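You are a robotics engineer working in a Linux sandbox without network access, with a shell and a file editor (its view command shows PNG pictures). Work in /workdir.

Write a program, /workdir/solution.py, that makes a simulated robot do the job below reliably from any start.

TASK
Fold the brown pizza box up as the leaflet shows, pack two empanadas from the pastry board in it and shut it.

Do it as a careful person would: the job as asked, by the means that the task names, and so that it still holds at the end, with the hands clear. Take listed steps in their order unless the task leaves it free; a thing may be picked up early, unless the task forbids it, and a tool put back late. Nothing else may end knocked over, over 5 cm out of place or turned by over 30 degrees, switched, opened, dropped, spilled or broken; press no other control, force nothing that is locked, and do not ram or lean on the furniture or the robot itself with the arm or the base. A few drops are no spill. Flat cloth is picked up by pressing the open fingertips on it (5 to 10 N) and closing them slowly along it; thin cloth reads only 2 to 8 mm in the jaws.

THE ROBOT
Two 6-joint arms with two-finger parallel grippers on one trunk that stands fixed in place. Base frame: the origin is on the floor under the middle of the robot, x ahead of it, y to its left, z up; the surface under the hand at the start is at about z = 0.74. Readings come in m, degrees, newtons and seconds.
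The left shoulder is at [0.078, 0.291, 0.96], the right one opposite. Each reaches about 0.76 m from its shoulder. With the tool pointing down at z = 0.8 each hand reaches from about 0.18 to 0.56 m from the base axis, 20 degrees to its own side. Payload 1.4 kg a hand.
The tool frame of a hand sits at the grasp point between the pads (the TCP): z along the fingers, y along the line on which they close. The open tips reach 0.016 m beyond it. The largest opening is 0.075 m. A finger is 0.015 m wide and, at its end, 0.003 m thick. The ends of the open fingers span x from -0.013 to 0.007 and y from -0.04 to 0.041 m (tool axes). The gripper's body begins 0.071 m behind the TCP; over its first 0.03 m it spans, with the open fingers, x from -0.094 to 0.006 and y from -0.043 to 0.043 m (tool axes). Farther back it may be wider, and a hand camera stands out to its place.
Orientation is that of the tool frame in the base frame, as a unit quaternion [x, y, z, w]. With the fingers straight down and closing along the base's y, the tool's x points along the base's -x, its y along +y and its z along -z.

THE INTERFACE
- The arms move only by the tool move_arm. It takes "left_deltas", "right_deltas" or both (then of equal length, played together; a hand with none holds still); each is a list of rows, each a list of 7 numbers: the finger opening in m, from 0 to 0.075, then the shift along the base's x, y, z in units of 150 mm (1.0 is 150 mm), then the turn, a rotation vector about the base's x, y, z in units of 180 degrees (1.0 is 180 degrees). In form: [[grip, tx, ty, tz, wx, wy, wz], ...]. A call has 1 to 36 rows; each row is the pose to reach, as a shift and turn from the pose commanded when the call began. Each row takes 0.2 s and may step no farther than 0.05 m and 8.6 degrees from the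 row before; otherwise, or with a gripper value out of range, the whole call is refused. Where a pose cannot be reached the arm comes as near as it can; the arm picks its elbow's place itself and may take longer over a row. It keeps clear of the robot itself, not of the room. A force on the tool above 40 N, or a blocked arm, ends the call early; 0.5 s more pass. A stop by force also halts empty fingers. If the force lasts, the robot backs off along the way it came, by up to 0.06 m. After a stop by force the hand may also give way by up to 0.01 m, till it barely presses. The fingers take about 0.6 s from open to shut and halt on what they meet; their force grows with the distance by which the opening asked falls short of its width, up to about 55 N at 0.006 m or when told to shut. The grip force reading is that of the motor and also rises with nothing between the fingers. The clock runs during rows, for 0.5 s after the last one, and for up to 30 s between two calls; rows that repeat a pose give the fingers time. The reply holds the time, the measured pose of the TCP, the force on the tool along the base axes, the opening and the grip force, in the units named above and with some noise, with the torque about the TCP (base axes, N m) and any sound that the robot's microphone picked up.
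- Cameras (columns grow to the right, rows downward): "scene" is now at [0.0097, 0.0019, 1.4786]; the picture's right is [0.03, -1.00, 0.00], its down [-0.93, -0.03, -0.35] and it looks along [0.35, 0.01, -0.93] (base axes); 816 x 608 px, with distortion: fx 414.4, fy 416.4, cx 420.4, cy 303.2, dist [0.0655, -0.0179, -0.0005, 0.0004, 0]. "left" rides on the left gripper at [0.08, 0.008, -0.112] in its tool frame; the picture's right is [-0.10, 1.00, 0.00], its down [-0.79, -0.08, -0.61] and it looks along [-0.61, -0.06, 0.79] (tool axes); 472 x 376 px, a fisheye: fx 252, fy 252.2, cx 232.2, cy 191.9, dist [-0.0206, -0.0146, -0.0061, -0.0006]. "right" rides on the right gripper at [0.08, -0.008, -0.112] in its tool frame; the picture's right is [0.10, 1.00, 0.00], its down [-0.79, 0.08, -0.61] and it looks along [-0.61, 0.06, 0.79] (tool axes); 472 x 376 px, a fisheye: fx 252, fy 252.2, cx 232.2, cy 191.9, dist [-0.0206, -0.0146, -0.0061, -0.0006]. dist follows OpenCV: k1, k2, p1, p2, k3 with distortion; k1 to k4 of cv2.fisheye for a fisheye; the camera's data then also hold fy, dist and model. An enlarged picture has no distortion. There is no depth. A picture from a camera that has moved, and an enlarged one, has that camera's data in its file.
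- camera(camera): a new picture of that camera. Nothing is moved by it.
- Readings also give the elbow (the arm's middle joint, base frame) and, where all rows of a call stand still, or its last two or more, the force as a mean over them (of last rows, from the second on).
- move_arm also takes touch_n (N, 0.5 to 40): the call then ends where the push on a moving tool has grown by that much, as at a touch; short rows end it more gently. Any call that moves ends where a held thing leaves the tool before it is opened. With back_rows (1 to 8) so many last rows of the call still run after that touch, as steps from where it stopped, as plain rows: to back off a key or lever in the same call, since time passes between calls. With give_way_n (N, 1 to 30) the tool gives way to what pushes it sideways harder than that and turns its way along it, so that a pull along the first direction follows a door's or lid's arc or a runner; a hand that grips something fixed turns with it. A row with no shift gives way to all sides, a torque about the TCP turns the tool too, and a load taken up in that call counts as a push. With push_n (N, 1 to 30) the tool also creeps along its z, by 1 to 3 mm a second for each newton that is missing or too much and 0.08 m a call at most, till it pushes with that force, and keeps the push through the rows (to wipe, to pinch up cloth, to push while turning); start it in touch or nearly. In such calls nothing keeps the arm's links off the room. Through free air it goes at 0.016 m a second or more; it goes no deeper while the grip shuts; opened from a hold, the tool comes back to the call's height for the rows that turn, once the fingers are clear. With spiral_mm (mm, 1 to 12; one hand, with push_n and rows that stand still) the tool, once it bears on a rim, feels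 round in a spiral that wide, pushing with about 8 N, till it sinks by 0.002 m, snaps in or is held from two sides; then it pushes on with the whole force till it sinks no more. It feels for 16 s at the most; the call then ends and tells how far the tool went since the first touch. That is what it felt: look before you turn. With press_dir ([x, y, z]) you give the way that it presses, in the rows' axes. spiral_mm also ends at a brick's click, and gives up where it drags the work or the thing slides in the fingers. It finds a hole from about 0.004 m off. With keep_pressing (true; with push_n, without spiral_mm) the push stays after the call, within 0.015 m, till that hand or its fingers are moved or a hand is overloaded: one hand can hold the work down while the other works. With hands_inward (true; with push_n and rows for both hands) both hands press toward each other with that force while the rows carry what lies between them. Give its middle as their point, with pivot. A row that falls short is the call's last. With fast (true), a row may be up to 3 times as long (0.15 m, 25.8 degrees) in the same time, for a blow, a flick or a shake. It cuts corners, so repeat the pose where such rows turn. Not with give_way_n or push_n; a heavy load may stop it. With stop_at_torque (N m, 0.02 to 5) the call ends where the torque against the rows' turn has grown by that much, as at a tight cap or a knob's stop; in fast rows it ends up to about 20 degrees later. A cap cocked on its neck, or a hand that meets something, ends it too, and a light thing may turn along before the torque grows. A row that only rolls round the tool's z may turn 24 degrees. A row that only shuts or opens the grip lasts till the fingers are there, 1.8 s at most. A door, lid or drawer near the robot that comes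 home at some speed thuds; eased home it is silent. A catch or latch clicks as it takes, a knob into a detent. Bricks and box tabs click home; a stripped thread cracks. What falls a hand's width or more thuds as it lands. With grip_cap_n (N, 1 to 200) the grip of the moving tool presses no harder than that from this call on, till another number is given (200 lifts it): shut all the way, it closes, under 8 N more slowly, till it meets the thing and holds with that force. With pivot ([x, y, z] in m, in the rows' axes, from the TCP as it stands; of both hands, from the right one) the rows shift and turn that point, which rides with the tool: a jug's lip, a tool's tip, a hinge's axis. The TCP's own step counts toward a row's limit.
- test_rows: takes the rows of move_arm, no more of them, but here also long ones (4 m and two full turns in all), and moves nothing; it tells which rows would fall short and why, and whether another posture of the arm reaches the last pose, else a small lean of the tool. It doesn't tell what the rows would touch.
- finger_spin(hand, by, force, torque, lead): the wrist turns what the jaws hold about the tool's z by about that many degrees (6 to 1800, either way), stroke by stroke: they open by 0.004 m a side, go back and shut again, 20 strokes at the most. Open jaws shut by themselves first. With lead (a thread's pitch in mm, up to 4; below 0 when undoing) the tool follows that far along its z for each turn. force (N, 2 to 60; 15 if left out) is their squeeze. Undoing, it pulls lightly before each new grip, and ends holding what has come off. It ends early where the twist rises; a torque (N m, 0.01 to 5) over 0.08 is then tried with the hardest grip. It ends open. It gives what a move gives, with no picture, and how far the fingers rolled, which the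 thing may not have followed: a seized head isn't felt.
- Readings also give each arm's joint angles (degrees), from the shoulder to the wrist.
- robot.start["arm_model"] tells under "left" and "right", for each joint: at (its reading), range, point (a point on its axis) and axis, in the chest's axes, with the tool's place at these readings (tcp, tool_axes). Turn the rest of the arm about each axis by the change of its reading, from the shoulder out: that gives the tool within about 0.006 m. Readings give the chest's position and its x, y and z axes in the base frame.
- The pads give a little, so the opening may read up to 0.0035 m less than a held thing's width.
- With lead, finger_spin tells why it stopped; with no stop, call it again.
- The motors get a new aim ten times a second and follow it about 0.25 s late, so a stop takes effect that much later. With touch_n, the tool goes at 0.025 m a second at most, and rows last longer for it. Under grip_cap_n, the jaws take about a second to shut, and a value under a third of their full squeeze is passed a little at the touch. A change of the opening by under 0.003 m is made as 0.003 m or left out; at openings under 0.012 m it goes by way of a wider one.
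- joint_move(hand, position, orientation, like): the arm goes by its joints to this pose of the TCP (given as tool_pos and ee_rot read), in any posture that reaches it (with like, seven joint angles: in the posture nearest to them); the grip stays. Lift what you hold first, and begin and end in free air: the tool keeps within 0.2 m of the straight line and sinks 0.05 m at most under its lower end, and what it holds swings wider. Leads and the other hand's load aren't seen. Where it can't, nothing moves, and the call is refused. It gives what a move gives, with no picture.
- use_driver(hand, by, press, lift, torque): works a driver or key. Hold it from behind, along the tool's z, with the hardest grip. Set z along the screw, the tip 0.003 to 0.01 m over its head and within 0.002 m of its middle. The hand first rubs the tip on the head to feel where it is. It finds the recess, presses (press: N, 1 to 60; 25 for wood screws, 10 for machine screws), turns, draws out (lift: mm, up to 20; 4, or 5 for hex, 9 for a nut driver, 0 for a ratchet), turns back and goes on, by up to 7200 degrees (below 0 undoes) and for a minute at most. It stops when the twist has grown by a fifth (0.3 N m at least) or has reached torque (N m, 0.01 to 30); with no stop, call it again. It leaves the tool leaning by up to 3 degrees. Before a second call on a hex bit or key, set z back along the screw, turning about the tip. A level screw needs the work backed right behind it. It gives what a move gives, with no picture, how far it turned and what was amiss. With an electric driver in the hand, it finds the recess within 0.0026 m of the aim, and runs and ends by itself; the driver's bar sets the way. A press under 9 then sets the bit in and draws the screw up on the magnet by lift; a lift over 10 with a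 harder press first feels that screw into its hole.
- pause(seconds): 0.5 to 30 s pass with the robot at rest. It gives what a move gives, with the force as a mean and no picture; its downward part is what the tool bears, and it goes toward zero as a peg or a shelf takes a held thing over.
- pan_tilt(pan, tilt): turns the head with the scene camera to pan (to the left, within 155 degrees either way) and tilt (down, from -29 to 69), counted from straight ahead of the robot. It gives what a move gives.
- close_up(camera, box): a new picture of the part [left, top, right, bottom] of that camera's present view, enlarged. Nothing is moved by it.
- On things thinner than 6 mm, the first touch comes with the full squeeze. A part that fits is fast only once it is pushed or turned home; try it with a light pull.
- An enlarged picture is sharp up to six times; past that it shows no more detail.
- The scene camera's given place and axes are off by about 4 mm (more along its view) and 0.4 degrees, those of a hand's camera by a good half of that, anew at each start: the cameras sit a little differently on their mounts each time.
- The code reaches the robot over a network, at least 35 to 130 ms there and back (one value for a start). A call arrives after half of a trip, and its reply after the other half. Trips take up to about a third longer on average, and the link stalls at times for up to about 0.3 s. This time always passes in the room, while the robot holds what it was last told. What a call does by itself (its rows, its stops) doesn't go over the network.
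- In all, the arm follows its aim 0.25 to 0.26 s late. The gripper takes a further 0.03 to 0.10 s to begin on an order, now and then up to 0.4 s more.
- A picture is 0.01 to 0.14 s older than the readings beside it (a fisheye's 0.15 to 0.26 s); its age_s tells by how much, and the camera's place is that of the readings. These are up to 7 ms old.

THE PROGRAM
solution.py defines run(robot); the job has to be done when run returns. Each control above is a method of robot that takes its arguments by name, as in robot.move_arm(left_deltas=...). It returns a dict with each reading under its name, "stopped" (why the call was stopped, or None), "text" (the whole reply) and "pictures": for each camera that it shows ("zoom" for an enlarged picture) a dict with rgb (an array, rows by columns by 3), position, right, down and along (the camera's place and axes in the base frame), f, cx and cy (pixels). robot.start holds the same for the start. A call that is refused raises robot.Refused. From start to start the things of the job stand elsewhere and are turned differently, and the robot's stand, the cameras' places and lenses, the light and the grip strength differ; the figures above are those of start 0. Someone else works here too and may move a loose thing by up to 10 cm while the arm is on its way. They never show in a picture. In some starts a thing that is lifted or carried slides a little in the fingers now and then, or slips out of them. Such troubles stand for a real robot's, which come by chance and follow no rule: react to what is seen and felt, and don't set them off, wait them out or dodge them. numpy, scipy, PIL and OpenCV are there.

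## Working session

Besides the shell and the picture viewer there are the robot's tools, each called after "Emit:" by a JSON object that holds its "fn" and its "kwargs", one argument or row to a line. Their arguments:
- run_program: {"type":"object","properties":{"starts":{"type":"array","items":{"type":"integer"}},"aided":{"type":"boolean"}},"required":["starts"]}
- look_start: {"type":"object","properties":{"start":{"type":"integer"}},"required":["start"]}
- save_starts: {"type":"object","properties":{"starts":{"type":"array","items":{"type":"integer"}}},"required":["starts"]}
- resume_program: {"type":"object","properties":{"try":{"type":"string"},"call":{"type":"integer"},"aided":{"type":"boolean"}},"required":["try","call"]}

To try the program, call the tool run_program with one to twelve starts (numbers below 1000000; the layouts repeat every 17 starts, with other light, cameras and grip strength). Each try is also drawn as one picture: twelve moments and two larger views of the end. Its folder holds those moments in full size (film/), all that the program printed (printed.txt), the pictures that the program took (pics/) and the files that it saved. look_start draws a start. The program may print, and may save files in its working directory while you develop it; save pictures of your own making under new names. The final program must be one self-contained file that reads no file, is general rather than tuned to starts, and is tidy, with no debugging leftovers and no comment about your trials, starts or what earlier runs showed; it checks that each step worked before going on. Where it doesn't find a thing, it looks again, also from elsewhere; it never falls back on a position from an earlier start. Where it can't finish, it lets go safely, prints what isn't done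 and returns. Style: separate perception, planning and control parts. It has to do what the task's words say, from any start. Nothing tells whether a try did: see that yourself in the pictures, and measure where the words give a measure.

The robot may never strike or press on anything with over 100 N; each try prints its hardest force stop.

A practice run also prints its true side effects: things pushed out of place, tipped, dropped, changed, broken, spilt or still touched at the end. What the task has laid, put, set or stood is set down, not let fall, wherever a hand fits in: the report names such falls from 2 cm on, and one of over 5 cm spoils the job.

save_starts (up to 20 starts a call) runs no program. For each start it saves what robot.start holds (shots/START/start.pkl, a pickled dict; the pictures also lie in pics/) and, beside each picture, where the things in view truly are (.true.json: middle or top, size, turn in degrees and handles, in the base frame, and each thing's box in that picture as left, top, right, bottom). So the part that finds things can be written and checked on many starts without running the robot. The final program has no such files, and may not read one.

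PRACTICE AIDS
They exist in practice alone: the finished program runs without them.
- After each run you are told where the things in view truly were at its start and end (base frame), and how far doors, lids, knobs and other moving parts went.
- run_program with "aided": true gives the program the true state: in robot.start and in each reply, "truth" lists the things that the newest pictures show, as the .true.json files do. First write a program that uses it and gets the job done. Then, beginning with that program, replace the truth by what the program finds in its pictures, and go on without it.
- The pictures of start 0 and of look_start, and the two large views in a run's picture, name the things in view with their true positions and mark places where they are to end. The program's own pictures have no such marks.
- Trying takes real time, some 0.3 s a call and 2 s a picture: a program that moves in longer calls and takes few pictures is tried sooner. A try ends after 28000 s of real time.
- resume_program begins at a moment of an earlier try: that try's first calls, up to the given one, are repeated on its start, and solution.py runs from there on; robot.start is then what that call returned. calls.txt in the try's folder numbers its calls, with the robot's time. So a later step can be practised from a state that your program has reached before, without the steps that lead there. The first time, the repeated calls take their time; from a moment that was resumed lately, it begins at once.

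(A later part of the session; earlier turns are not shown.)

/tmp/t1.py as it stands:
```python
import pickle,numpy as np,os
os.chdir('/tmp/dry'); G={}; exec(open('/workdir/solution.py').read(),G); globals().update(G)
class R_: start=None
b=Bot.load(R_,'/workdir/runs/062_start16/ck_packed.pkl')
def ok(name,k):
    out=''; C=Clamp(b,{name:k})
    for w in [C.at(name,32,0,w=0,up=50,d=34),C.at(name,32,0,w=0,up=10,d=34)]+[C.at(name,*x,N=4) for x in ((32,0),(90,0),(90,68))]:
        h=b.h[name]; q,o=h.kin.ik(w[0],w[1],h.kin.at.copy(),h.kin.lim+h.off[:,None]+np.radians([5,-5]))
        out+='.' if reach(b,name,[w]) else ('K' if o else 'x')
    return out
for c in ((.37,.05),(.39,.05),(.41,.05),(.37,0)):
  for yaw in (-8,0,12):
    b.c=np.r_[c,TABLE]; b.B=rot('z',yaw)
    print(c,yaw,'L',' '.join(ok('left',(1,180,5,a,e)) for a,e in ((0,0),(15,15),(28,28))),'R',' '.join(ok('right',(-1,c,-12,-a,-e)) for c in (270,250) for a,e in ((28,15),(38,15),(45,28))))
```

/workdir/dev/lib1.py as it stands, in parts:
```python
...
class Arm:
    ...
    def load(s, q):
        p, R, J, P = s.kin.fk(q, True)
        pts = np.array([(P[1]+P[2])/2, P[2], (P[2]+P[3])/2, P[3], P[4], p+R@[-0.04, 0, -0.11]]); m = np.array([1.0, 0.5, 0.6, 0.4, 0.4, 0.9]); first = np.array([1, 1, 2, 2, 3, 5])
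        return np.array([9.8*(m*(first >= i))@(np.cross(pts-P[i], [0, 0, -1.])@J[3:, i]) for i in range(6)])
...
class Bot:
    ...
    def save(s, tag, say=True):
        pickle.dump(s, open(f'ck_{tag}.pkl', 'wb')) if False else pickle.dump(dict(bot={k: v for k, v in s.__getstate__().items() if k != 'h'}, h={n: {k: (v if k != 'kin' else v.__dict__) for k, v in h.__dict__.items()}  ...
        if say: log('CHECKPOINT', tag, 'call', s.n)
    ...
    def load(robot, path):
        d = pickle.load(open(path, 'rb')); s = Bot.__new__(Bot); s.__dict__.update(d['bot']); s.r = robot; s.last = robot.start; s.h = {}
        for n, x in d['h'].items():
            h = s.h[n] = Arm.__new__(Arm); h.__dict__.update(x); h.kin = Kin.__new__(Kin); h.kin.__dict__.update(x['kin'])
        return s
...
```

```bash
cd /workdir; cat dev/p2.py dev/p3.py dev/p4.py dev/p5.py dev/e44.py dev/dry.py dev/mk.sh
```

```text
def ear_path(b,su,sv,key,angles,r=45,z=11,scoop=14):
    out=[]
    for e in angles:
        c,k=cs(e); d=np.array([-su*k,sv*c]); t=np.array([-su*c,-sv*k]); P=np.array([81.5*su,73.5*sv])+r*d-4*t
        R=b.aim(key[0],*(np.array(key[1:])-scoop*t))
        out.append(b.at((*P,z),R,0.,0,2,(*(t*(1.0 if e>0 else 0)),0)))
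    return out
def ear(b,su,sv,start=-20,last=168):
    name,other=('right','left') if sv<0 else ('left','right'); part=('right' if su>0 else 'left')+(' front ear' if sv<0 else ' back ear')
    W=[(c0,(c,lu,lv),ear_path(b,su,sv,(c,lu,lv),(start,65),z=85,scoop=0)+ear_path(b,su,sv,(c,lu,lv),(start,90,last))) for c0,c,lu,lv in leans((90,115,125,135,150) if sv<0 else (230,250,270),(-10,0,6,14,22),(0,12*sv,-8*sv),180+90*sv)]
    top=lambda w:ear_path(b,su,sv,w,(start,),z=85,scoop=0)[0]
    w=station(b,(name,W),holds(b,other,[(0,-sv*95)],20),20,top)
    b.move(**{name:[ear_path(b,su,sv,w,(start,))[0][:3]]}); b.settle(name,n=1)
    for A in (np.linspace(start,90,6)[1:],np.linspace(90,last,5)[1:]):
        b.move(**{name:ear_path(b,su,sv,w,A)}); b.rep(part,name)
    b.move(**{name:ear_path(b,su,sv,w,(145,120,95,75))+[ear_path(b,su,sv,w,(65,),z=85,scoop=0)[0][:3]]}); log(b.angles())
    return w
def side(b,sg,res,peak=152):
    part='right side' if sg>0 else 'left side'
    mk=lambda v,c,lu,lv: Sweep(b,'left',(81.5*sg,v),(sg,0),43.2,b.aim(c,lu,lv),part)
    W=[(c0+abs(v-10)/50,(v,c,lu,lv),mk(v,c,lu,lv).keys()) for v in (10,40) for c0,c,lu,lv in leans((90,135,180,225,270) if sg>0 else (70,90,270),(0,12*sg),(0,15,30),90,8*sg)]
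    f=mk(*station(b,('left',W),holds(b,'right',[(0,-15),(-20*sg,-15),(0,-40),(-20*sg,-40)],24),24,lambda w:mk(*w).near()[0]))
    b.move(left=f.near()[1:]); b.settle('left',n=1); f.run(res=res,last=142,hold=0.5)
    for N in (8,11,14,17,20):
        c,k=cs(peak); x,z=f.go(f'N{N}',[f.at(33*c+1.5*k,1.5+33*k-1.5*c,3,(-N*.25,-N))])
        if now(b,part)>peak-2: break
    f.leave()
def repush(b,su,w,v=-35):
    R=b.aim(*w); name='right'
    b.move(right=[b.at((116*su,v,80),R),b.at((112*su,v,32),R),b.at((86*su,v,32),R,n=3),b.at((83*su,v,32),R,n=3,F=(-3*su,0,0))]); b.rep('push',name)
    b.move(right=[b.at((87*su,v,32),R,n=3),b.at((100*su,v,34),R,n=3),b.at((100*su,v,85),R)]); log(b.angles())
def front(b):
    W=[(c0,(c,lu,lv),Front(b,b.aim(c,lu,lv)).keys()) for c0,c,lu,lv in leans((180,),(-25,-12,0),(0,),180)]
    f=Front(b,b.aim(*station(b,('right',W),holds(b,'left',[(0,35),(0,50)],24),24,lambda w:Front(b,b.aim(*w)).at(-182,85,0,0))))
    sync(b,'right'); b.save('prefront'); f.roll(); b.zoom(b.W(0,-60,20),50)
    f.go('shut',[f.over(180,9,0,4)[:2]+(-1,4)],grip_cap_n=20); b.zoom(b.W(0,-60,20),50)
    f.go('open',[f.at(-73,20,40,0,3),f.at(-73,90,40,0)],grip_cap_n=200); b.look('right'); log(b.angles()); b.save('front')
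def curl(s,res=12,last=175,N=28,r=21):
    b,L=s.b,s.L; E=s.face(0,res,L); a=min(42,70-E[0]); t0=-2
    transit(b,s.name,s.inner(a,70,0,75)); b.move(**{s.name:[s.inner(a,E[1]+12,t0,75)]}); b.settle(s.name)
    s.step('down',[s.inner(a,8,t0,75,4),s.inner(a,1,t0,75,2),s.inner(a,1,t0,75,2,2),s.inner(a,3,t0,75,3,N)])
    if res<60:
        ar=s.step('shut',[s.inner(a,3,t0,75,1,N,50),s.inner(a,3,0,69,7,N,50)],grip_cap_n=5)
        a=s.opening()-s.face(0,res+6,L)[0]; s.c=s.c+s.n*(a-ar); d=E[1]+1
        top=max(p for p in range(30,97) if s.roll(a,p,d)<25); w=[]
        for ph in np.linspace(res+6,top,7)[1:]: t=s.roll(a,ph,d); g=s.span(a,ph,t); w.append(s.inner(a,3,t,g,2,N,g-4))
        s.step(f' {ph:.0f} t{t:.0f} g{g:.0f}',w,grip_cap_n=7)
        if top<82 or last<110: s.step('off',[s.inner(a,3,t,72,3,N),s.inner(a,3,10,75,2,N*.5),s.inner(a,12,0,75,2),s.inner(a,75,0,75)],grip_cap_n=200); return
    else: s.step('roll',[s.inner(a,3,22,62,5,N)])
    w=[]
    for ph in (110,125,140,155,last):
        P=s.face(a,ph,r); t=min(22,np.degrees(np.arctan2(P[1],P[0]))); g=s.span(a,ph,t); w.append(s.inner(a,3,t,g,3,N))
    s.step(f' {ph:.0f} t{t:.0f} g{g:.0f}',w,grip_cap_n=10)
    def outer(ph,r,g,n): P=s.face(0,ph,r); return b.at((*(s.c+s.n*P[0]),P[1]+3),s.tilt(5),g*MM,s.f,n)
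    s.step('ease',[outer(160,r,g,3),outer(135,r+4,34,3)]+[outer(p,r+4,34,3) for p in (120,105,90,72)]); p,R=b.h[s.name].goal()
    s.step('off',[(p+[0,0,0.055],R)],grip_cap_n=200)
Flap.curl=curl
def pick(b,e,name,R,cap=3):
    h=b.h[name]; c=np.array(e['centre']); c[2]=0.7585; at=lambda dz,g,n=None:(c+[0,0,dz*MM]-R@tip(),R,g,n)
    transit(b,name,at(70,0.075)[:3]+(None,np.zeros(6))); b.look(name); b.move(**{name:[at(0,0.075)]},v=0.08); b.settle(name)
    b.move(**{name:[at(0,-1,12)]},grip_cap_n=cap); log(b.n,'grip',h.open,h.gf)
    b.move(**{name:[at(65,-1)]},v=0.08); log(b.n,'lifted',h.open,h.gf); b.look(name)
    log([(t['centre'],t['yaw'],t['tilt']) for t in b.last['truth'] if t['name']=='empanada'])
def place(b,name,uv,R):
    h=b.h[name]; at=lambda z,g,n=None:b.at((*uv,z),R,0.,0,n,cmd=g)
    b.move(**{name:[at(80,-1)]},v=0.12,w=25); b.move(**{name:[at(9,-1)]},v=0.08); b.settle(name); g=h.open+0.009
    b.move(**{name:[at(6,-1,2),at(6,g,4)]}); log(b.n,'set',h.open,h.gf); b.move(**{name:[at(70,g)]},v=0.08); b.look(name)
    log([(b.loc(np.array(t['centre'])),t['yaw'],t['tilt']) for t in b.last['truth'] if t['name']=='empanada'])
def tow(b,dv):
    s=Front(b,b.aim(180,-10,0)); transit(b,'right',s.at(-73,80,34,0))
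    s.go('down',[s.at(-73,20,34,0)],0); s.go('shut',[s.at(-73,20,10,0,8,cmd=-1)],0,grip_cap_n=12)
    s.go('tow',[s.at(-73+dv,20,10,0,cmd=-1)],0,v=0.08); s.go('open',[s.at(-73+dv,20,34,0,4),s.at(-73+dv,80,34,0)],0,grip_cap_n=200); b.c=b.W(0,dv,0); sync(b,'right')
class Lid:
    def __init__(s,b,R): s.b,s.R=b,R
    def go(s,tag,wps,**k):
        b=s.b; b.move(left=wps,**k); h=b.h['left']; p,R=h.pose(); P=b.loc(p+R@tip()); F=b.B.T@h.force(tip()); bx=b.loc(np.array(b.tbox['centre']))
        log(f"{b.n} {tag} {P[1]:.0f},{P[2]:.0f} F{F[1]:.1f},{F[2]:.1f} o{h.open*1000:.0f}/{h.gf:.0f} ="+' '.join(f'{now(b,k):.1f}' for k in ('back wall','lid','lid flap','left lid wing','right lid wing'))+f" bx{bx[0]:.0f},{bx[1]:.0f},{b.tbox['tilt']}")
    def flap(s,ph,g,n=None,cmd=None,up=14,t=None):
        c,k=cs(ph); return s.b.at((0,76.5+185*c-up*k,1.5+185*k+up*c),rot(s.b.B[:,0],ph if t is None else t)@s.R,g*MM,0,n,cmd=cmd)
    def at(s,v,z,n=None,F=(0,0),t=0): return s.b.at((0,v,z),rot(s.b.B[:,0],t)@s.R,0.,0,n,(0,*F))
    def rim(s,ph,d=25,N=0,n=2,t=0): c,k=cs(ph); return s.at(76.5+187.5*c+1.5*k+3,1.5+187.5*k-d,n,(-1.*k-N*c,1.*c-N*k*.3),t)
    def over(s,al,T=1.,pull=0,n=2,r=117): c,k=cs(al); return s.at(75-r*c+3*k,44.6+r*k+2*c,n,(-T*k+pull,-T*c-.4*k))
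def lid(b):
    s=Lid(b,b.aim(180)); f=Front(b,b.aim(180,-10,0)); transit(b,'right',f.at(-73,80,24,0))
    f.go('down',[f.at(-73,33,24,0)],0); f.go('shut',[f.at(-73,33,10,0,8,cmd=-1)],0,grip_cap_n=14)
    transit(b,'left',s.flap(0,40,up=80)); s.go('down',[s.flap(0,40)]); s.go('shut',[s.flap(0,6,8,-1)],grip_cap_n=10)
    s.go('lift',[s.flap(p,6,2,-1) for p in (8,16,24,32,38)]); s.go('back',[s.flap(p,6,2,-1) for p in (30,23,17)])
    s.go('open',[s.flap(17,30,3),s.flap(17,30,3,up=50),s.at(278,112,4),s.at(276,28)],grip_cap_n=200); b.save('ajar')
    for A in ((17,24,32),(42,52,62),(72,82,90)): s.go(f'rim{A[-1]}',[s.rim(p) for p in A])
    s.go('al72',[s.over(a) for a in (82,72)]); b.save('over')
    f.go('open',[f.at(-73,33,24,0,3),f.at(-73,62,24,0),f.at(-190,80,24,0)],0,grip_cap_n=200); b.look('right')
    for A,pull in (((62,52,42),0),((34,26),.5),((20,15),1.5),((11,),1.5),((7,),1),((2,),0)): s.go(f'al{A[-1]}',[s.over(a,pull=pull,n=3) for a in A])
    b.look('right'); b.save('down')
    for N in (4,8,14): s.go(f'press{N}',[s.over(0,N,n=4)])
    b.look('right'); s.go('off',[s.over(0,0,n=2),s.over(6,0,n=3),s.over(14,0,n=3),s.over(30,0,n=3)]); b.look('right'); b.save('shut')
def wing_at(b,su,R,ph,g,n=None,T=0,cmd=None,l=146,up=22,out=0):
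    c,k=cs(ph); return b.at(((79.3+out)*su,76.5+l*c-up*k,1.5+l*k+up*c-8),R,g*MM,0,n,(0,T*c-(.7*k if T else 0),T*k+(.7*c if T else 0)),cmd)
def raise_lid(b):
    W=[(c0+(su>0)*.5,(su,c),[wing_at(b,su,b.aim(c,8*su),p,10) for p in (0,50,98)]) for su in (-1,1) for c0,c in ((0,90),(1,270))]
    H=('right',[(abs(lv+35)/20+abs(c-180)/100,(0,-15,c,lu,lv),[b.at((0,-15,3),b.aim(c,lu,lv),F=(0,0,-15))]) for c in (180,) for lu in (0,-15) for lv in (-25,-35,-42)])
    su,c=station(b,('left',W),H,15,lambda w:b.at((92*w[0],222,80),b.aim(w[1]),0.044)); R=b.aim(c,8*su); s=Lid(b,R)
    s.go('down',[wing_at(b,su,R,0,44,out=14,up=19)]); s.go('in',[wing_at(b,su,R,0,14,5,up=20,out=2)]); s.go('shut',[wing_at(b,su,R,0,6,6,cmd=-1)],grip_cap_n=7)
    for A in ((6,14,24,34),(46,58,70),(80,90,96)): s.go(f'up{A[-1]}',[wing_at(b,su,R,p,6,2,1.,-1) for p in A])
    s.go('back',[wing_at(b,su,R,p,6,2,T,-1) for p,T in ((88,1),(76,.5),(64,0),(54,0),(46,0))])
    s.go('open',[wing_at(b,su,R,46,44,6,out=14)],grip_cap_n=200); p=b.h['left'].goal()[0]; s.go('off',[(p+[0,0,0.03],R),(p+b.B@[0,-0.0,0.08],R)])
    lift(b,'right'); park(b,'left'); sync(b,P=(0,100,60))
def chain(be,la,l,n):
    c,k=cs(be); c2,k2=cs(be+la); return np.array([76.5+43.1*c+l*c2-n*k2,1.5+43.1*k+l*k2+n*c2])
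class Clamp:
    def __init__(s,b,keys): s.b=b; s.keys=keys
    def at(s,name,be,la,w=98,n=None,N=0,T=0,C=0,up=0,l=100,d=19):
        su,cam,lu,l0,l1=s.keys[name]; lv=np.interp(be+la,(40,125),(l0,l1)); c,k=cs(w); v,z=chain(be,la,l,d*k); c2,k2=cs(be+la)
        return s.b.at((su*(80.5+d*c),v,z+up),s.b.aim(cam,lu,lv),0.,0,n,(-su*N,-T*k2-C*c2,T*c2-C*k2))
    def go(s,tag,rows):
        b=s.b; b.move(**{n:[s.at(n,*r[:2],**r[2]) for r in rows] for n in s.keys}); out=''
        for n in s.keys: h=b.h[n]; p,R=h.pose(); P=b.loc(p+R@tip()); pg,Rg=h.goal(); out+=f" {n[0]}{P.round().astype(int)}e{(P-b.loc(pg+Rg@tip())).round().astype(int)}F{b.B.T@h.force(tip())}"
        bx=b.loc(np.array(b.tbox['centre'])); log(f"{b.n} {tag}{out} ="+' '.join(f'{now(b,k):.0f}' for k in ('back wall','lid','lid flap','left lid wing','right lid wing'))+f" bx{bx[0]:.0f},{bx[1]:.0f},{b.tbox['tilt']}")
def clamp(b,be,la):
    def cands(name,su):
        sg=1 if name=='left' else -1
        LV=[(0,0),(15,15),(28,15),(38,15),(28,28),(38,28)]; ks=[(su,c,5 if c==180 else 12,a*sg,e*sg) for c in (180,180-90*sg) for a,e in LV] if su>0 else [(su,180-90*sg,-12,a*sg,e*sg) for a,e in LV]
        return name,[(abs(k[3]+k[4])/40,k,[Clamp(b,{name:k}).at(name,be,la,w=0,up=50,d=34)]+[Clamp(b,{name:k}).at(name,*x,N=4) for x in ((be,la),(90,68),(90,30),(90,0))]+[Clamp(b,{name:k}).at(name,90,68,w=30,up=45)]) for k in ks]
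    kl,kr=choose(b,cands('left',1),cands('right',-1)); s=Clamp(b,dict(left=kl,right=kr))
    for n in ('left','right'): transit(b,n,s.at(n,be,la,w=0,up=50,d=34))
    s.go('down',[(be,la,dict(w=0,d=34,up=10))]); b.zoom(b.W(0,100,60),90)
    s.go('in',[(be,la,dict(w=55,N=1,n=3)),(be,la,dict(w=80,N=3,n=3)),(be,la,dict(N=4,n=3))]); b.zoom(b.W(0,100,60),90)
    s.go('up',[(p,la,dict(N=4,T=.3,C=c,n=2)) for p,c in zip(np.linspace(be,90,5)[1:],(0,.3,.7,1.2))])
    for A,C in (((10,20,30),1.3),((38,45),1),((53,60),.6),((68,),.4)):
        s.go(f'la{A[-1]}',[(90,p,dict(N=4,T=.9,C=C,n=3)) for p in A])
        if A[-1] in (30,60): b.zoom(b.W(0,30,60),80)
    b.save('clamped'); s.go('off',[(90,68,dict(N=1,w=90,T=.5,n=3)),(90,68,dict(w=50,n=3)),(90,68,dict(w=30,up=45))]); sync(b,P=(0,0,60))
def tow(b,x,y,yaw):
    s=Front(b,b.aim(180,-10,0)); transit(b,'right',s.at(-73,80,34,0))
    s.go('down',[s.at(-73,20,34,0)],0); s.go('shut',[s.at(-73,20,10,0,8,cmd=-1)],0,grip_cap_n=12)
    b.c=np.array([x,y,TABLE]); b.B=rot('z',yaw); s=Front(b,b.aim(180,-10,0))
    s.go('tow',[s.at(-73,20,10,0,cmd=-1)],0,v=0.08,w=15); s.go('open',[s.at(-73,20,34,0,4),s.at(-73,80,34,0)],0,grip_cap_n=200); sync(b,'right')
class Shut:
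    def __init__(s,b,kl,kr): s.b,s.kl,s.kr=b,kl,kr
    def left(s,tau,g=75,k=0,n=None,F=(0,0,0),back=0,up=0,u=50):
        cam,lu,lv=s.kl; R=s.b.aim(cam+(215-cam)*k,lu,lv); be=min(tau,90); f=side_of(s.b,R,(-1,0))
        P=chain(be,tau-be,143,-3)-26*np.array(cs(max(tau,90-lv)))
        return s.b.at((u,P[0]+back,P[1]+up),R,g*MM,f,n,F)
    def right(s,la,w=96,n=None,N=0,up=0,d=19,l=100):
        cam,lu,lv=s.kr; c,k=cs(w); v,z=chain(90,la,l,d*k)
        return s.b.at((-80.5-d*c,v,z+up),s.b.aim(cam,lu,lv),0.,0,n,(N,0,0))
    def front(s,u,v,z,n=None,F=0,t=45): return s.b.at((u,v,z),s.b.aim(180,-10,-t),0.,0,n,(0,F,0))
    def go(s,tag,**w):
        b=s.b; b.move(**w); out=''
        for n in w:
            h=b.h[n]; p,R=h.pose(); r=tip(h.open,side_of(b,R,(-1,0))); P=b.loc(p+R@r); pg,Rg=h.goal(); out+=f" {n[0]}{P.round().astype(int)}e{(P-b.loc(pg+Rg@r)).round().astype(int)}F{b.B.T@h.force(r)}"
        bx=b.loc(np.array(b.tbox['centre'])); log(f"{b.n} {tag}{out} ="+' '.join(f'{now(b,k):.0f}' for k in ('back wall','lid','lid flap','left lid wing','right lid wing'))+f" bx{bx[0]:.0f},{bx[1]:.0f},{b.tbox['yaw']:.0f}")
def shut(b,t0=32):
    L=[(abs(lv-10)/20,k,[Shut(b,k,0).left(t0,68,back=20,up=40),Shut(b,k,0).left(90,68),Shut(b,k,0).left(120,68),Shut(b,k,0).left(120,42),Shut(b,k,0).left(158,42)]) for lv in (10,18,26) for k in [(238,4,lv)]]
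    Rr=[(abs(lv)/20,k,[Shut(b,0,k).front(55,-81,36)]*2+[Shut(b,0,k).right(30,0,d=34,up=30),Shut(b,0,k).right(30),Shut(b,0,k).right(68)]) for lv in (-10,-20,-30) for k in [(270,-12,lv)]]
    s=Shut(b,*choose(b,('left',L),('right',Rr)))
    transit(b,'right',s.front(50,-105,85)); s.go('stop',right=[s.front(50,-98,38),s.front(50,-81,36)])
    transit(b,'left',s.left(t0,68,back=25,up=70)); s.go('behind',left=[s.left(t0,68,back=22)])
    s.go('up',left=[s.left(t,68,n=2,F=(0,-.8,0)) for t in (t0,45,58,70,80,90)])
    s.go('over',left=[s.left(t,68,n=3,F=(0,-f,-z)) for t,f,z in ((100,1.4,.5),(110,1.2,1.4),(120,.6,2.4))]); b.save('over')
    s.go('leave',right=[s.front(50,-100,45),s.front(-60,-140,90,t=35)]); s.go('side',right=[b.at((-122,-70,125),b.aim(*s.kr)),s.right(31,0,d=40,up=10)])
    s.go('near',left=[s.left(120,50,0,4,(0,-.6,-2.4))],right=[s.right(31,42,4,d=25)])
    tuck(b,s)
def tuck(b,s,Q=7.5):
    s.go('in',left=[s.left(120,g,0,3,(-N,-.3,-2.4),u=u) for g,u,N in ((46,50,1.5),(46,46,3.5),(46,42,5.5),(46,40,Q))],right=[s.right(31,w,3,N,d=22) for w,N in ((60,1.5),(72,3.5),(84,5.5),(96,Q))]); b.save('in')
    for A in ((38,45),(52,60),(69,)):
        q=Q if A[0]<45 else 5 if A[0]<60 else 2
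        s.go(f'la{A[-1]}',left=[s.left(90+a,46,0,3,(-q,-.8,-2),u=40) for a in A],right=[s.right(a,96,3,q,d=22 if a<55 else 17) for a in A])
        if now(b,'lid')<A[-1]-12 and 'DRY' not in globals(): raise RuntimeError('jam')
    s.go('free',left=[s.left(159,46,0,2,(-1,-1,-2),u=40),s.left(159,62,0,4,(0,-1,-2),u=40)],right=[s.right(69,90,2,1,d=17),s.right(69,30,4,up=20)]); b.save('free'); s.go('out',right=[b.at((-122,-110,120),b.aim(*s.kr))]); park(b,'right')
    s.go('let',left=[s.left(159,62,0,3,up=2,u=40),s.left(155,62,0,3,up=10,u=40),s.left(150,62,0,4,up=60,u=40)]); sync(b,P=(0,0,40)); b.save('ajar')
    if now(b,'lid')<55 and 'DRY' not in globals(): raise RuntimeError('sprang')
def home(b,r=45):
    s=Lid(b,b.aim(180,0,10)); f=Front(b,b.aim(180,-10,0))
    transit(b,'left',s.over(60,r=r)); s.go('land',[s.over(a,T,0,3,r) for a,T in ((30,0),(19,3),(15,6))])
    s.go('land',[s.over(15,10,0,3,r)]); s.go('ease',[s.over(15,3.5,-1,3,r)])
    transit(b,'right',f.at(-125,75,0,0,t=45)); f.go('near',[f.at(-85,56,0,0,t=45)],0); b.settle('right',n=1)
    for v,F in ((-70,1.5),(-66,3),(-64,4)):
        f.go('nudge',[f.at(v,56,0,0,4,(F,0),t=45)],0); s.go('lid',[s.over(15,3.5,pull=-F*.6,n=3,r=r)])
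    s.go('al8',[s.over(10,7,-2,3,r)]); s.go('al8',[s.over(8,10,-2,3,r)]); f.go('away',[f.at(-100,60,0,0,t=45),f.at(-150,80,0,0,t=35)],0)
    for a,N in ((3,10),(0,14),(0,20)): s.go(f'al{a}',[s.over(a,N,-1,4,r)])
    s.go('off',[s.over(0,0,0,3,r),s.over(10,0,0,3,r),s.at(30,120)]); b.call('pause',seconds=30); park(b,'left'); park(b,'right'); sync(b,P=(0,0,40))
def run(robot):
    b=Bot.load(robot,'/workdir/runs/054_start16/ck_open.pkl'); s=Front(b,b.aim(180,-12,0))
    s.go('up',[s.at(-73,27,24,0,4)])
    s.go('shut',[s.at(-73,27,10,0,8,cmd=-1)],grip_cap_n=12)
    for N in (12,20,26,32): s.go(f'drag{N}',[s.at(-73,14,10,0,4,(0,-N),cmd=-1)])
    s.go('open',[s.at(-73,10,30,0,5)],grip_cap_n=200); b.save('open')
    s.go('up',[s.at(-73,62,30,0,5),s.at(-71,60,0,0,5)]); b.settle('right',n=1)
    for N in (4,10,16,22): s.go(f'top{N}',[s.at(-71,47,0,0,4,(0,-N))],0)
    s.go('off',[s.at(-71,70,0,0,5)],0); b.hzoom('right',b.W(0,-70,10),110)
import sys,pickle,json,os,numpy as np
st=int(sys.argv[1]); os.makedirs('/tmp/dry',exist_ok=True); src=open('/workdir/solution.py').read(); os.chdir('/tmp/dry'); open('log.txt','w')
G={}; exec(compile(src,'solution.py','exec'),G); Rot=G['Rot']
start=pickle.load(open(f'/workdir/shots/{st}/start.pkl','rb')); start['truth']=json.load(open(f'/workdir/shots/{st}/pics/000_scene.true.json'))['things']
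class Fake:
    Refused=Exception
    def __init__(s): s.start=start; s.t=0; s.n=0
    def reply(s,b):
        r=dict(start); r['text']=''; r['truth']=start['truth']
        for n,h in b.h.items():
            q=h.qd-h.off+G['PLAY']*h.side; p,R=h.kin.fk(q); r[n+'_tool_pos']=p; r[n+'_ee_rot']=Rot.from_matrix(R).as_quat(); r[n+'_joint angles']=np.insert(np.degrees(q),2,0); r[n+'_opening']=h.g if h.g>=0 else 0.066
        r['pictures']=dict(start['pictures'],zoom=start['pictures']['scene']); return r
    def __getattr__(s,name):
        def f(**k):
            b=sys._getframe(1).f_locals['s']; s.n+=1
            if name=='move_arm': s.t+=0.6+0.2*len(k.get('left_deltas') or k['right_deltas'])
            return s.reply(b)
        return f
G['DRY']=True; G['truth']=lambda b,k:(_ for _ in ()).throw(IndexError()); G['observe']=lambda *a,**k:None; G['calibrate']=lambda *a,**k:None; G['DRY']=True
f=Fake(); G['run'](f); print('dry ok',f.n,'calls',round(f.t),'s')
#!/bin/bash
cd /workdir; cat dev/lib1.py dev/clear.py dev/flat.py dev/cal1.py dev/prim.py "$@" > solution.py
```

```bash
cd /workdir; python3 - <<'E'
import pickle,numpy as np
np.set_printoptions(precision=4,suppress=True,linewidth=160)
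for st in (0,7):
    s=pickle.load(open(f'shots/{st}/start.pkl','rb'))
    print([k for k in s], s['chest position'], s['chest axes'], s['head pan, tilt'])
    for n in ('left','right'):
        m=s['arm_model'][n]
        for i in range(7): print(n,i,m['at'][i],m['range'][i],np.array(m['point'][i]),np.array(m['axis'][i]))
        print(m['tcp'],m['tool_axes'], s[n+'_tool_pos'], s[n+'_joint angles'])
for st in range(17):
    s=pickle.load(open(f'shots/{st}/start.pkl','rb')); print(st,s['chest position'], s['chest axes'][0], s['head pan, tilt'], s['left_tool_pos'], s['right_tool_pos'])
E
```

```text
['stopped', 'text', 'clock', 'left_tool_pos', 'left_ee_rot', 'left_contact_force', 'left_wrist_torque', 'left_opening', 'left_grip_force', 'left_joint angles', 'left_elbow', 'right_tool_pos', 'right_ee_rot', 'right_contact_force', 'right_wrist_torque', 'right_opening', 'right_grip_force', 'right_joint angles', 'right_elbow', 'chest position', 'chest axes', 'head pan, tilt', 'pictures', 'arm_model'] [-0.0001, -0.0, 0.96] [[1.0, -0.0004, 0.0], [0.0004, 1.0, 0.0], [0.0, 0.0, 1.0]] [2.0, 69.2]
left 0 28.12 [-148.0, 173.0] [ 0.06    0.3    -0.0409] [ 0.  0. -1.]
left 1 11.77 [-88.0, 118.0] [0.0776 0.2906 0.    ] [0.4713 0.882  0.    ]
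left 2 0.0 [0.0, 0.0] [0.0776 0.2906 0.    ] [0. 0. 0.]
left 3 83.9 [2.0, 175.0] [0.1251 0.2652 0.2584] [0.4713 0.882  0.    ]
left 4 84.09 [-88.0, 88.0] [0.3454 0.1475 0.294 ] [0.4713 0.882  0.    ]
left 5 89.34 [2.0, 178.0] [0.3805 0.1287 0.2201] [ 0.882  -0.4713  0.0042]
left 6 27.6 [-118.0, 118.0] [0.3456 0.1469 0.1847] [0.0017 0.0121 0.9999]
[0.3014, 0.1457, 0.0537] [[-1.0, 0.0091, 0.0016], [0.009, 0.9999, -0.0121], [-0.0017, -0.0121, -0.9999]] [0.3016, 0.1456, 1.0138] [28.1, 11.8, 0.0, 83.9, 84.1, 89.3, 27.6]
right 0 31.06 [-148.0, 173.0] [ 0.06   -0.3    -0.0409] [0. 0. 1.]
right 1 15.52 [-88.0, 118.0] [ 0.0771 -0.2897  0.    ] [-0.5159  0.8566  0.    ]
right 2 0.0 [0.0, 0.0] [ 0.0771 -0.2897  0.    ] [0. 0. 0.]
right 3 93.86 [2.0, 175.0] [ 0.1376 -0.2532  0.2544] [-0.5159  0.8566  0.    ]
right 4 71.83 [-88.0, 88.0] [ 0.3527 -0.1237  0.2296] [-0.5159  0.8566  0.    ]
right 5 89.34 [2.0, 178.0] [ 0.3852 -0.1042  0.1548] [-0.8564 -0.5158  0.0213]
right 6 30.18 [-118.0, 118.0] [ 0.3505 -0.1246  0.1204] [-0.0242 -0.001  -0.9997]
[0.3033, -0.1254, -0.0095] [[-0.9996, -0.0152, 0.0242], [-0.0152, 0.9999, -0.0007], [-0.0242, -0.001, -0.9997]] [0.3035, -0.1258, 0.9505] [31.1, 15.5, 0.0, 93.9, 71.8, 89.3, 30.2]
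['stopped', 'text', 'clock', 'left_tool_pos', 'left_ee_rot', 'left_contact_force', 'left_wrist_torque', 'left_opening', 'left_grip_force', 'left_joint angles', 'left_elbow', 'right_tool_pos', 'right_ee_rot', 'right_contact_force', 'right_wrist_torque', 'right_opening', 'right_grip_force', 'right_joint angles', 'right_elbow', 'chest position', 'chest axes', 'head pan, tilt', 'pictures', 'arm_model'] [-0.0001, 0.0001, 0.96] [[1.0, -0.0004, 0.0], [0.0004, 1.0, 0.0], [0.0, 0.0, 1.0]] [13.1, 53.8]
left 0 -37.39 [-148.0, 173.0] [ 0.06    0.3    -0.0409] [ 0.  0. -1.]
left 1 5.7 [-88.0, 118.0] [0.0759 0.3121 0.    ] [-0.6072  0.7946  0.    ]
left 2 0.0 [0.0, 0.0] [0.0759 0.3121 0.    ] [0. 0. 0.]
left 3 90.13 [2.0, 175.0] [0.0967 0.328  0.2627] [-0.6072  0.7946  0.    ]
left 4 84.27 [-88.0, 88.0] [0.2952 0.4797 0.2975] [-0.6072  0.7946  0.    ]
left 5 90.26 [2.0, 178.0] [0.3265 0.5037 0.2235] [ 0.7946  0.6072 -0.0017]
left 6 -36.45 [-118.0, 118.0] [0.295  0.4798 0.1882] [ 0.0041 -0.0026  1.    ]
[0.2504, 0.4794, 0.0574] [[-0.9999, -0.0164, 0.0041], [-0.0164, 0.9999, 0.0027], [-0.0041, 0.0026, -1.0]] [0.2506, 0.4793, 1.0175] [-37.4, 5.7, 0.0, 90.1, 84.3, 90.3, -36.4]
right 0 -29.32 [-148.0, 173.0] [ 0.06   -0.3    -0.0409] [0. 0. 1.]
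right 1 6.46 [-88.0, 118.0] [ 0.0774 -0.3098  0.    ] [0.4897 0.8719 0.    ]
right 2 0.0 [0.0, 0.0] [ 0.0774 -0.3098  0.    ] [0. 0. 0.]
right 3 98.0 [2.0, 175.0] [ 0.1034 -0.3243  0.2623] [0.4897 0.8719 0.    ]
right 4 75.91 [-88.0, 88.0] [ 0.3233 -0.4478  0.2592] [0.4897 0.8719 0.    ]
right 5 90.28 [2.0, 178.0] [ 0.3573 -0.467   0.185 ] [-0.8719  0.4897  0.0065]
right 6 -28.53 [-118.0, 118.0] [ 0.3226 -0.4477  0.1499] [-0.008 -0.001 -1.   ]
[0.2775, -0.4472, 0.0193] [[-0.9999, 0.0139, 0.008], [0.0139, 0.9999, -0.0011], [-0.008, -0.001, -1.0]] [0.2773, -0.4472, 0.9793] [-29.3, 6.5, 0.0, 98.0, 75.9, 90.3, -28.5]
0 [-0.0001, -0.0, 0.96] [1.0, -0.0004, 0.0] [2.0, 69.2] [0.3016, 0.1456, 1.0138] [0.3035, -0.1258, 0.9505]
1 [-0.0, -0.0001, 0.9601] [1.0, -0.0004, 0.0] [20.0, 68.8] [0.3062, 0.127, 0.9517] [0.2735, -0.4431, 1.002]
2 [-0.0001, -0.0, 0.96] [1.0, -0.0004, 0.0] [-32.7, 56.9] [0.3008, 0.3934, 0.9513] [0.2447, -0.5919, 0.9507]
3 [0.0002, -0.0002, 0.9599] [1.0, -0.0004, 0.0] [6.0, 60.2] [0.359, 0.1667, 0.9498] [0.3215, -0.5264, 0.9523]
4 [-0.0001, -0.0001, 0.9599] [1.0, 0.0, 0.0] [-26.1, 68.2] [0.2702, 0.0393, 0.9519] [0.325, -0.2676, 1.0213]
5 [0.0, 0.0001, 0.9601] [1.0, -0.0004, 0.0] [4.4, 52.4] [0.3522, 0.4826, 0.9533] [0.3153, -0.2356, 0.9486]
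6 [-0.0001, -0.0001, 0.96] [1.0, -0.0004, 0.0] [-14.7, 48.4] [0.3102, 0.1179, 0.9499] [0.3194, -0.528, 0.9514]
7 [-0.0001, 0.0001, 0.96] [1.0, -0.0004, 0.0] [13.1, 53.8] [0.2506, 0.4793, 1.0175] [0.2773, -0.4472, 0.9793]
8 [-0.0001, 0.0, 0.9601] [1.0, -0.0004, 0.0] [-21.8, 60.8] [0.2698, 0.4477, 0.9743] [0.2538, -0.4757, 0.982]
9 [-0.0, -0.0, 0.96] [1.0, -0.0004, 0.0] [24.2, 68.8] [0.328, 0.2635, 0.9487] [0.374, -0.4451, 0.9497]
10 [-0.0, -0.0001, 0.96] [1.0, -0.0004, 0.0] [2.3, 68.1] [0.2536, 0.1028, 1.0063] [0.301, -0.1414, 0.9726]
11 [-0.0001, 0.0, 0.9598] [1.0, -0.0004, 0.0] [-0.6, 60.7] [0.3082, 0.119, 0.951] [0.2538, -0.4741, 0.9952]
12 [-0.0, 0.0001, 0.9599] [1.0, -0.0004, 0.0] [4.0, 60.7] [0.3016, 0.145, 0.9771] [0.3592, -0.1591, 0.9491]
13 [-0.0, -0.0, 0.96] [1.0, -0.0004, 0.0] [-13.7, 66.4] [0.2558, 0.474, 0.9951] [0.3359, -0.5091, 0.9519]
14 [-0.0, -0.0002, 0.96] [1.0, 0.0, 0.0] [2.5, 51.0] [0.3158, 0.5353, 0.9524] [0.2713, -0.4543, 1.0102]
15 [0.0, -0.0001, 0.9601] [1.0, 0.0, 0.0] [9.1, 57.7] [0.2957, 0.155, 0.9998] [0.2867, -0.4254, 0.9482]
16 [0.0, 0.0, 0.9599] [1.0, -0.0004, 0.0] [-10.4, 64.7] [0.3118, 0.1174, 0.9919] [0.3087, -0.1201, 0.9831]
```

```bash
cd /workdir; python3 - <<'E'
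from PIL import Image
W=Image.new('RGB',(408*4,304*3))
for i,st in enumerate([0,2,4,5,6,7,8,10,12,13,14,15]):
    W.paste(Image.open(f'shots/{st}/pics/000_scene.png').convert('RGB').resize((408,304)),(408*(i%4),304*(i//4)))
W.save('pics/s.png')
E
cat dev/t1.py; ls runs | tail -5; ls runs/070*
```

```text
import json,time,pickle
for f in ('a_base','b_perception'): exec(open(f'/workdir/src/{f}.py').read())
from PIL import Image
np.set_printoptions(precision=1,suppress=True,linewidth=170)
SHELF=np.array([(x,y,900.) for x in (-100,156) for y in (-430,430)])
for st in range(17):
    s=pickle.load(open(f'shots/{st}/start.pkl','rb')); T=json.load(open(f'shots/{st}/pics/000_scene.true.json'))['things']; t=[x for x in T if x['name']=='brown pizza box'][0]
    v=View(s['pictures']['scene']); v.hide([np.array([(x,y,900.) for x in (-100,156) for y in np.linspace(-430,430,9)])],1); t0=time.time()
    b=search_box(v,Box((400,100,740),0),range(-180,180,5)); t1=time.time(); m=BoxMatch(v,b); b=fit_box([m],b); t2=time.time()
    es=find_empanadas(v,754,*WORKSPACE); tr=[x for x in T if x['name']=='empanada']
    err=[min([(round(norm(e.middle-np.array(x['centre'][:2])*1000)),round(wrap(2*(e.yaw-x['yaw']))/2)) for x in tr]) for e in es]
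    print(st,b.place-np.r_[np.array(t['centre'][:2])*1000,t['yaw']],np.round(m.agreement(b),2).tolist(),f'{t1-t0:.1f} {t2-t1:.1f}',len(tr),err)
066_start16
067_start16
068_start16
069_start16
070_start16
calls.txt
ck_411.pkl
ck_412.pkl
ck_413.pkl
ck_415.pkl
ck_417.pkl
ck_418.pkl
ck_419.pkl
ck_420.pkl
ck_421.pkl
ck_422.pkl
ck_423.pkl
ck_424.pkl
ck_425.pkl
ck_426.pkl
ck_427.pkl
ck_428.pkl
ck_429.pkl
ck_432.pkl
film
film.png
fr.txt
k.txt
log.txt
pics
printed.txt
solution.py
```

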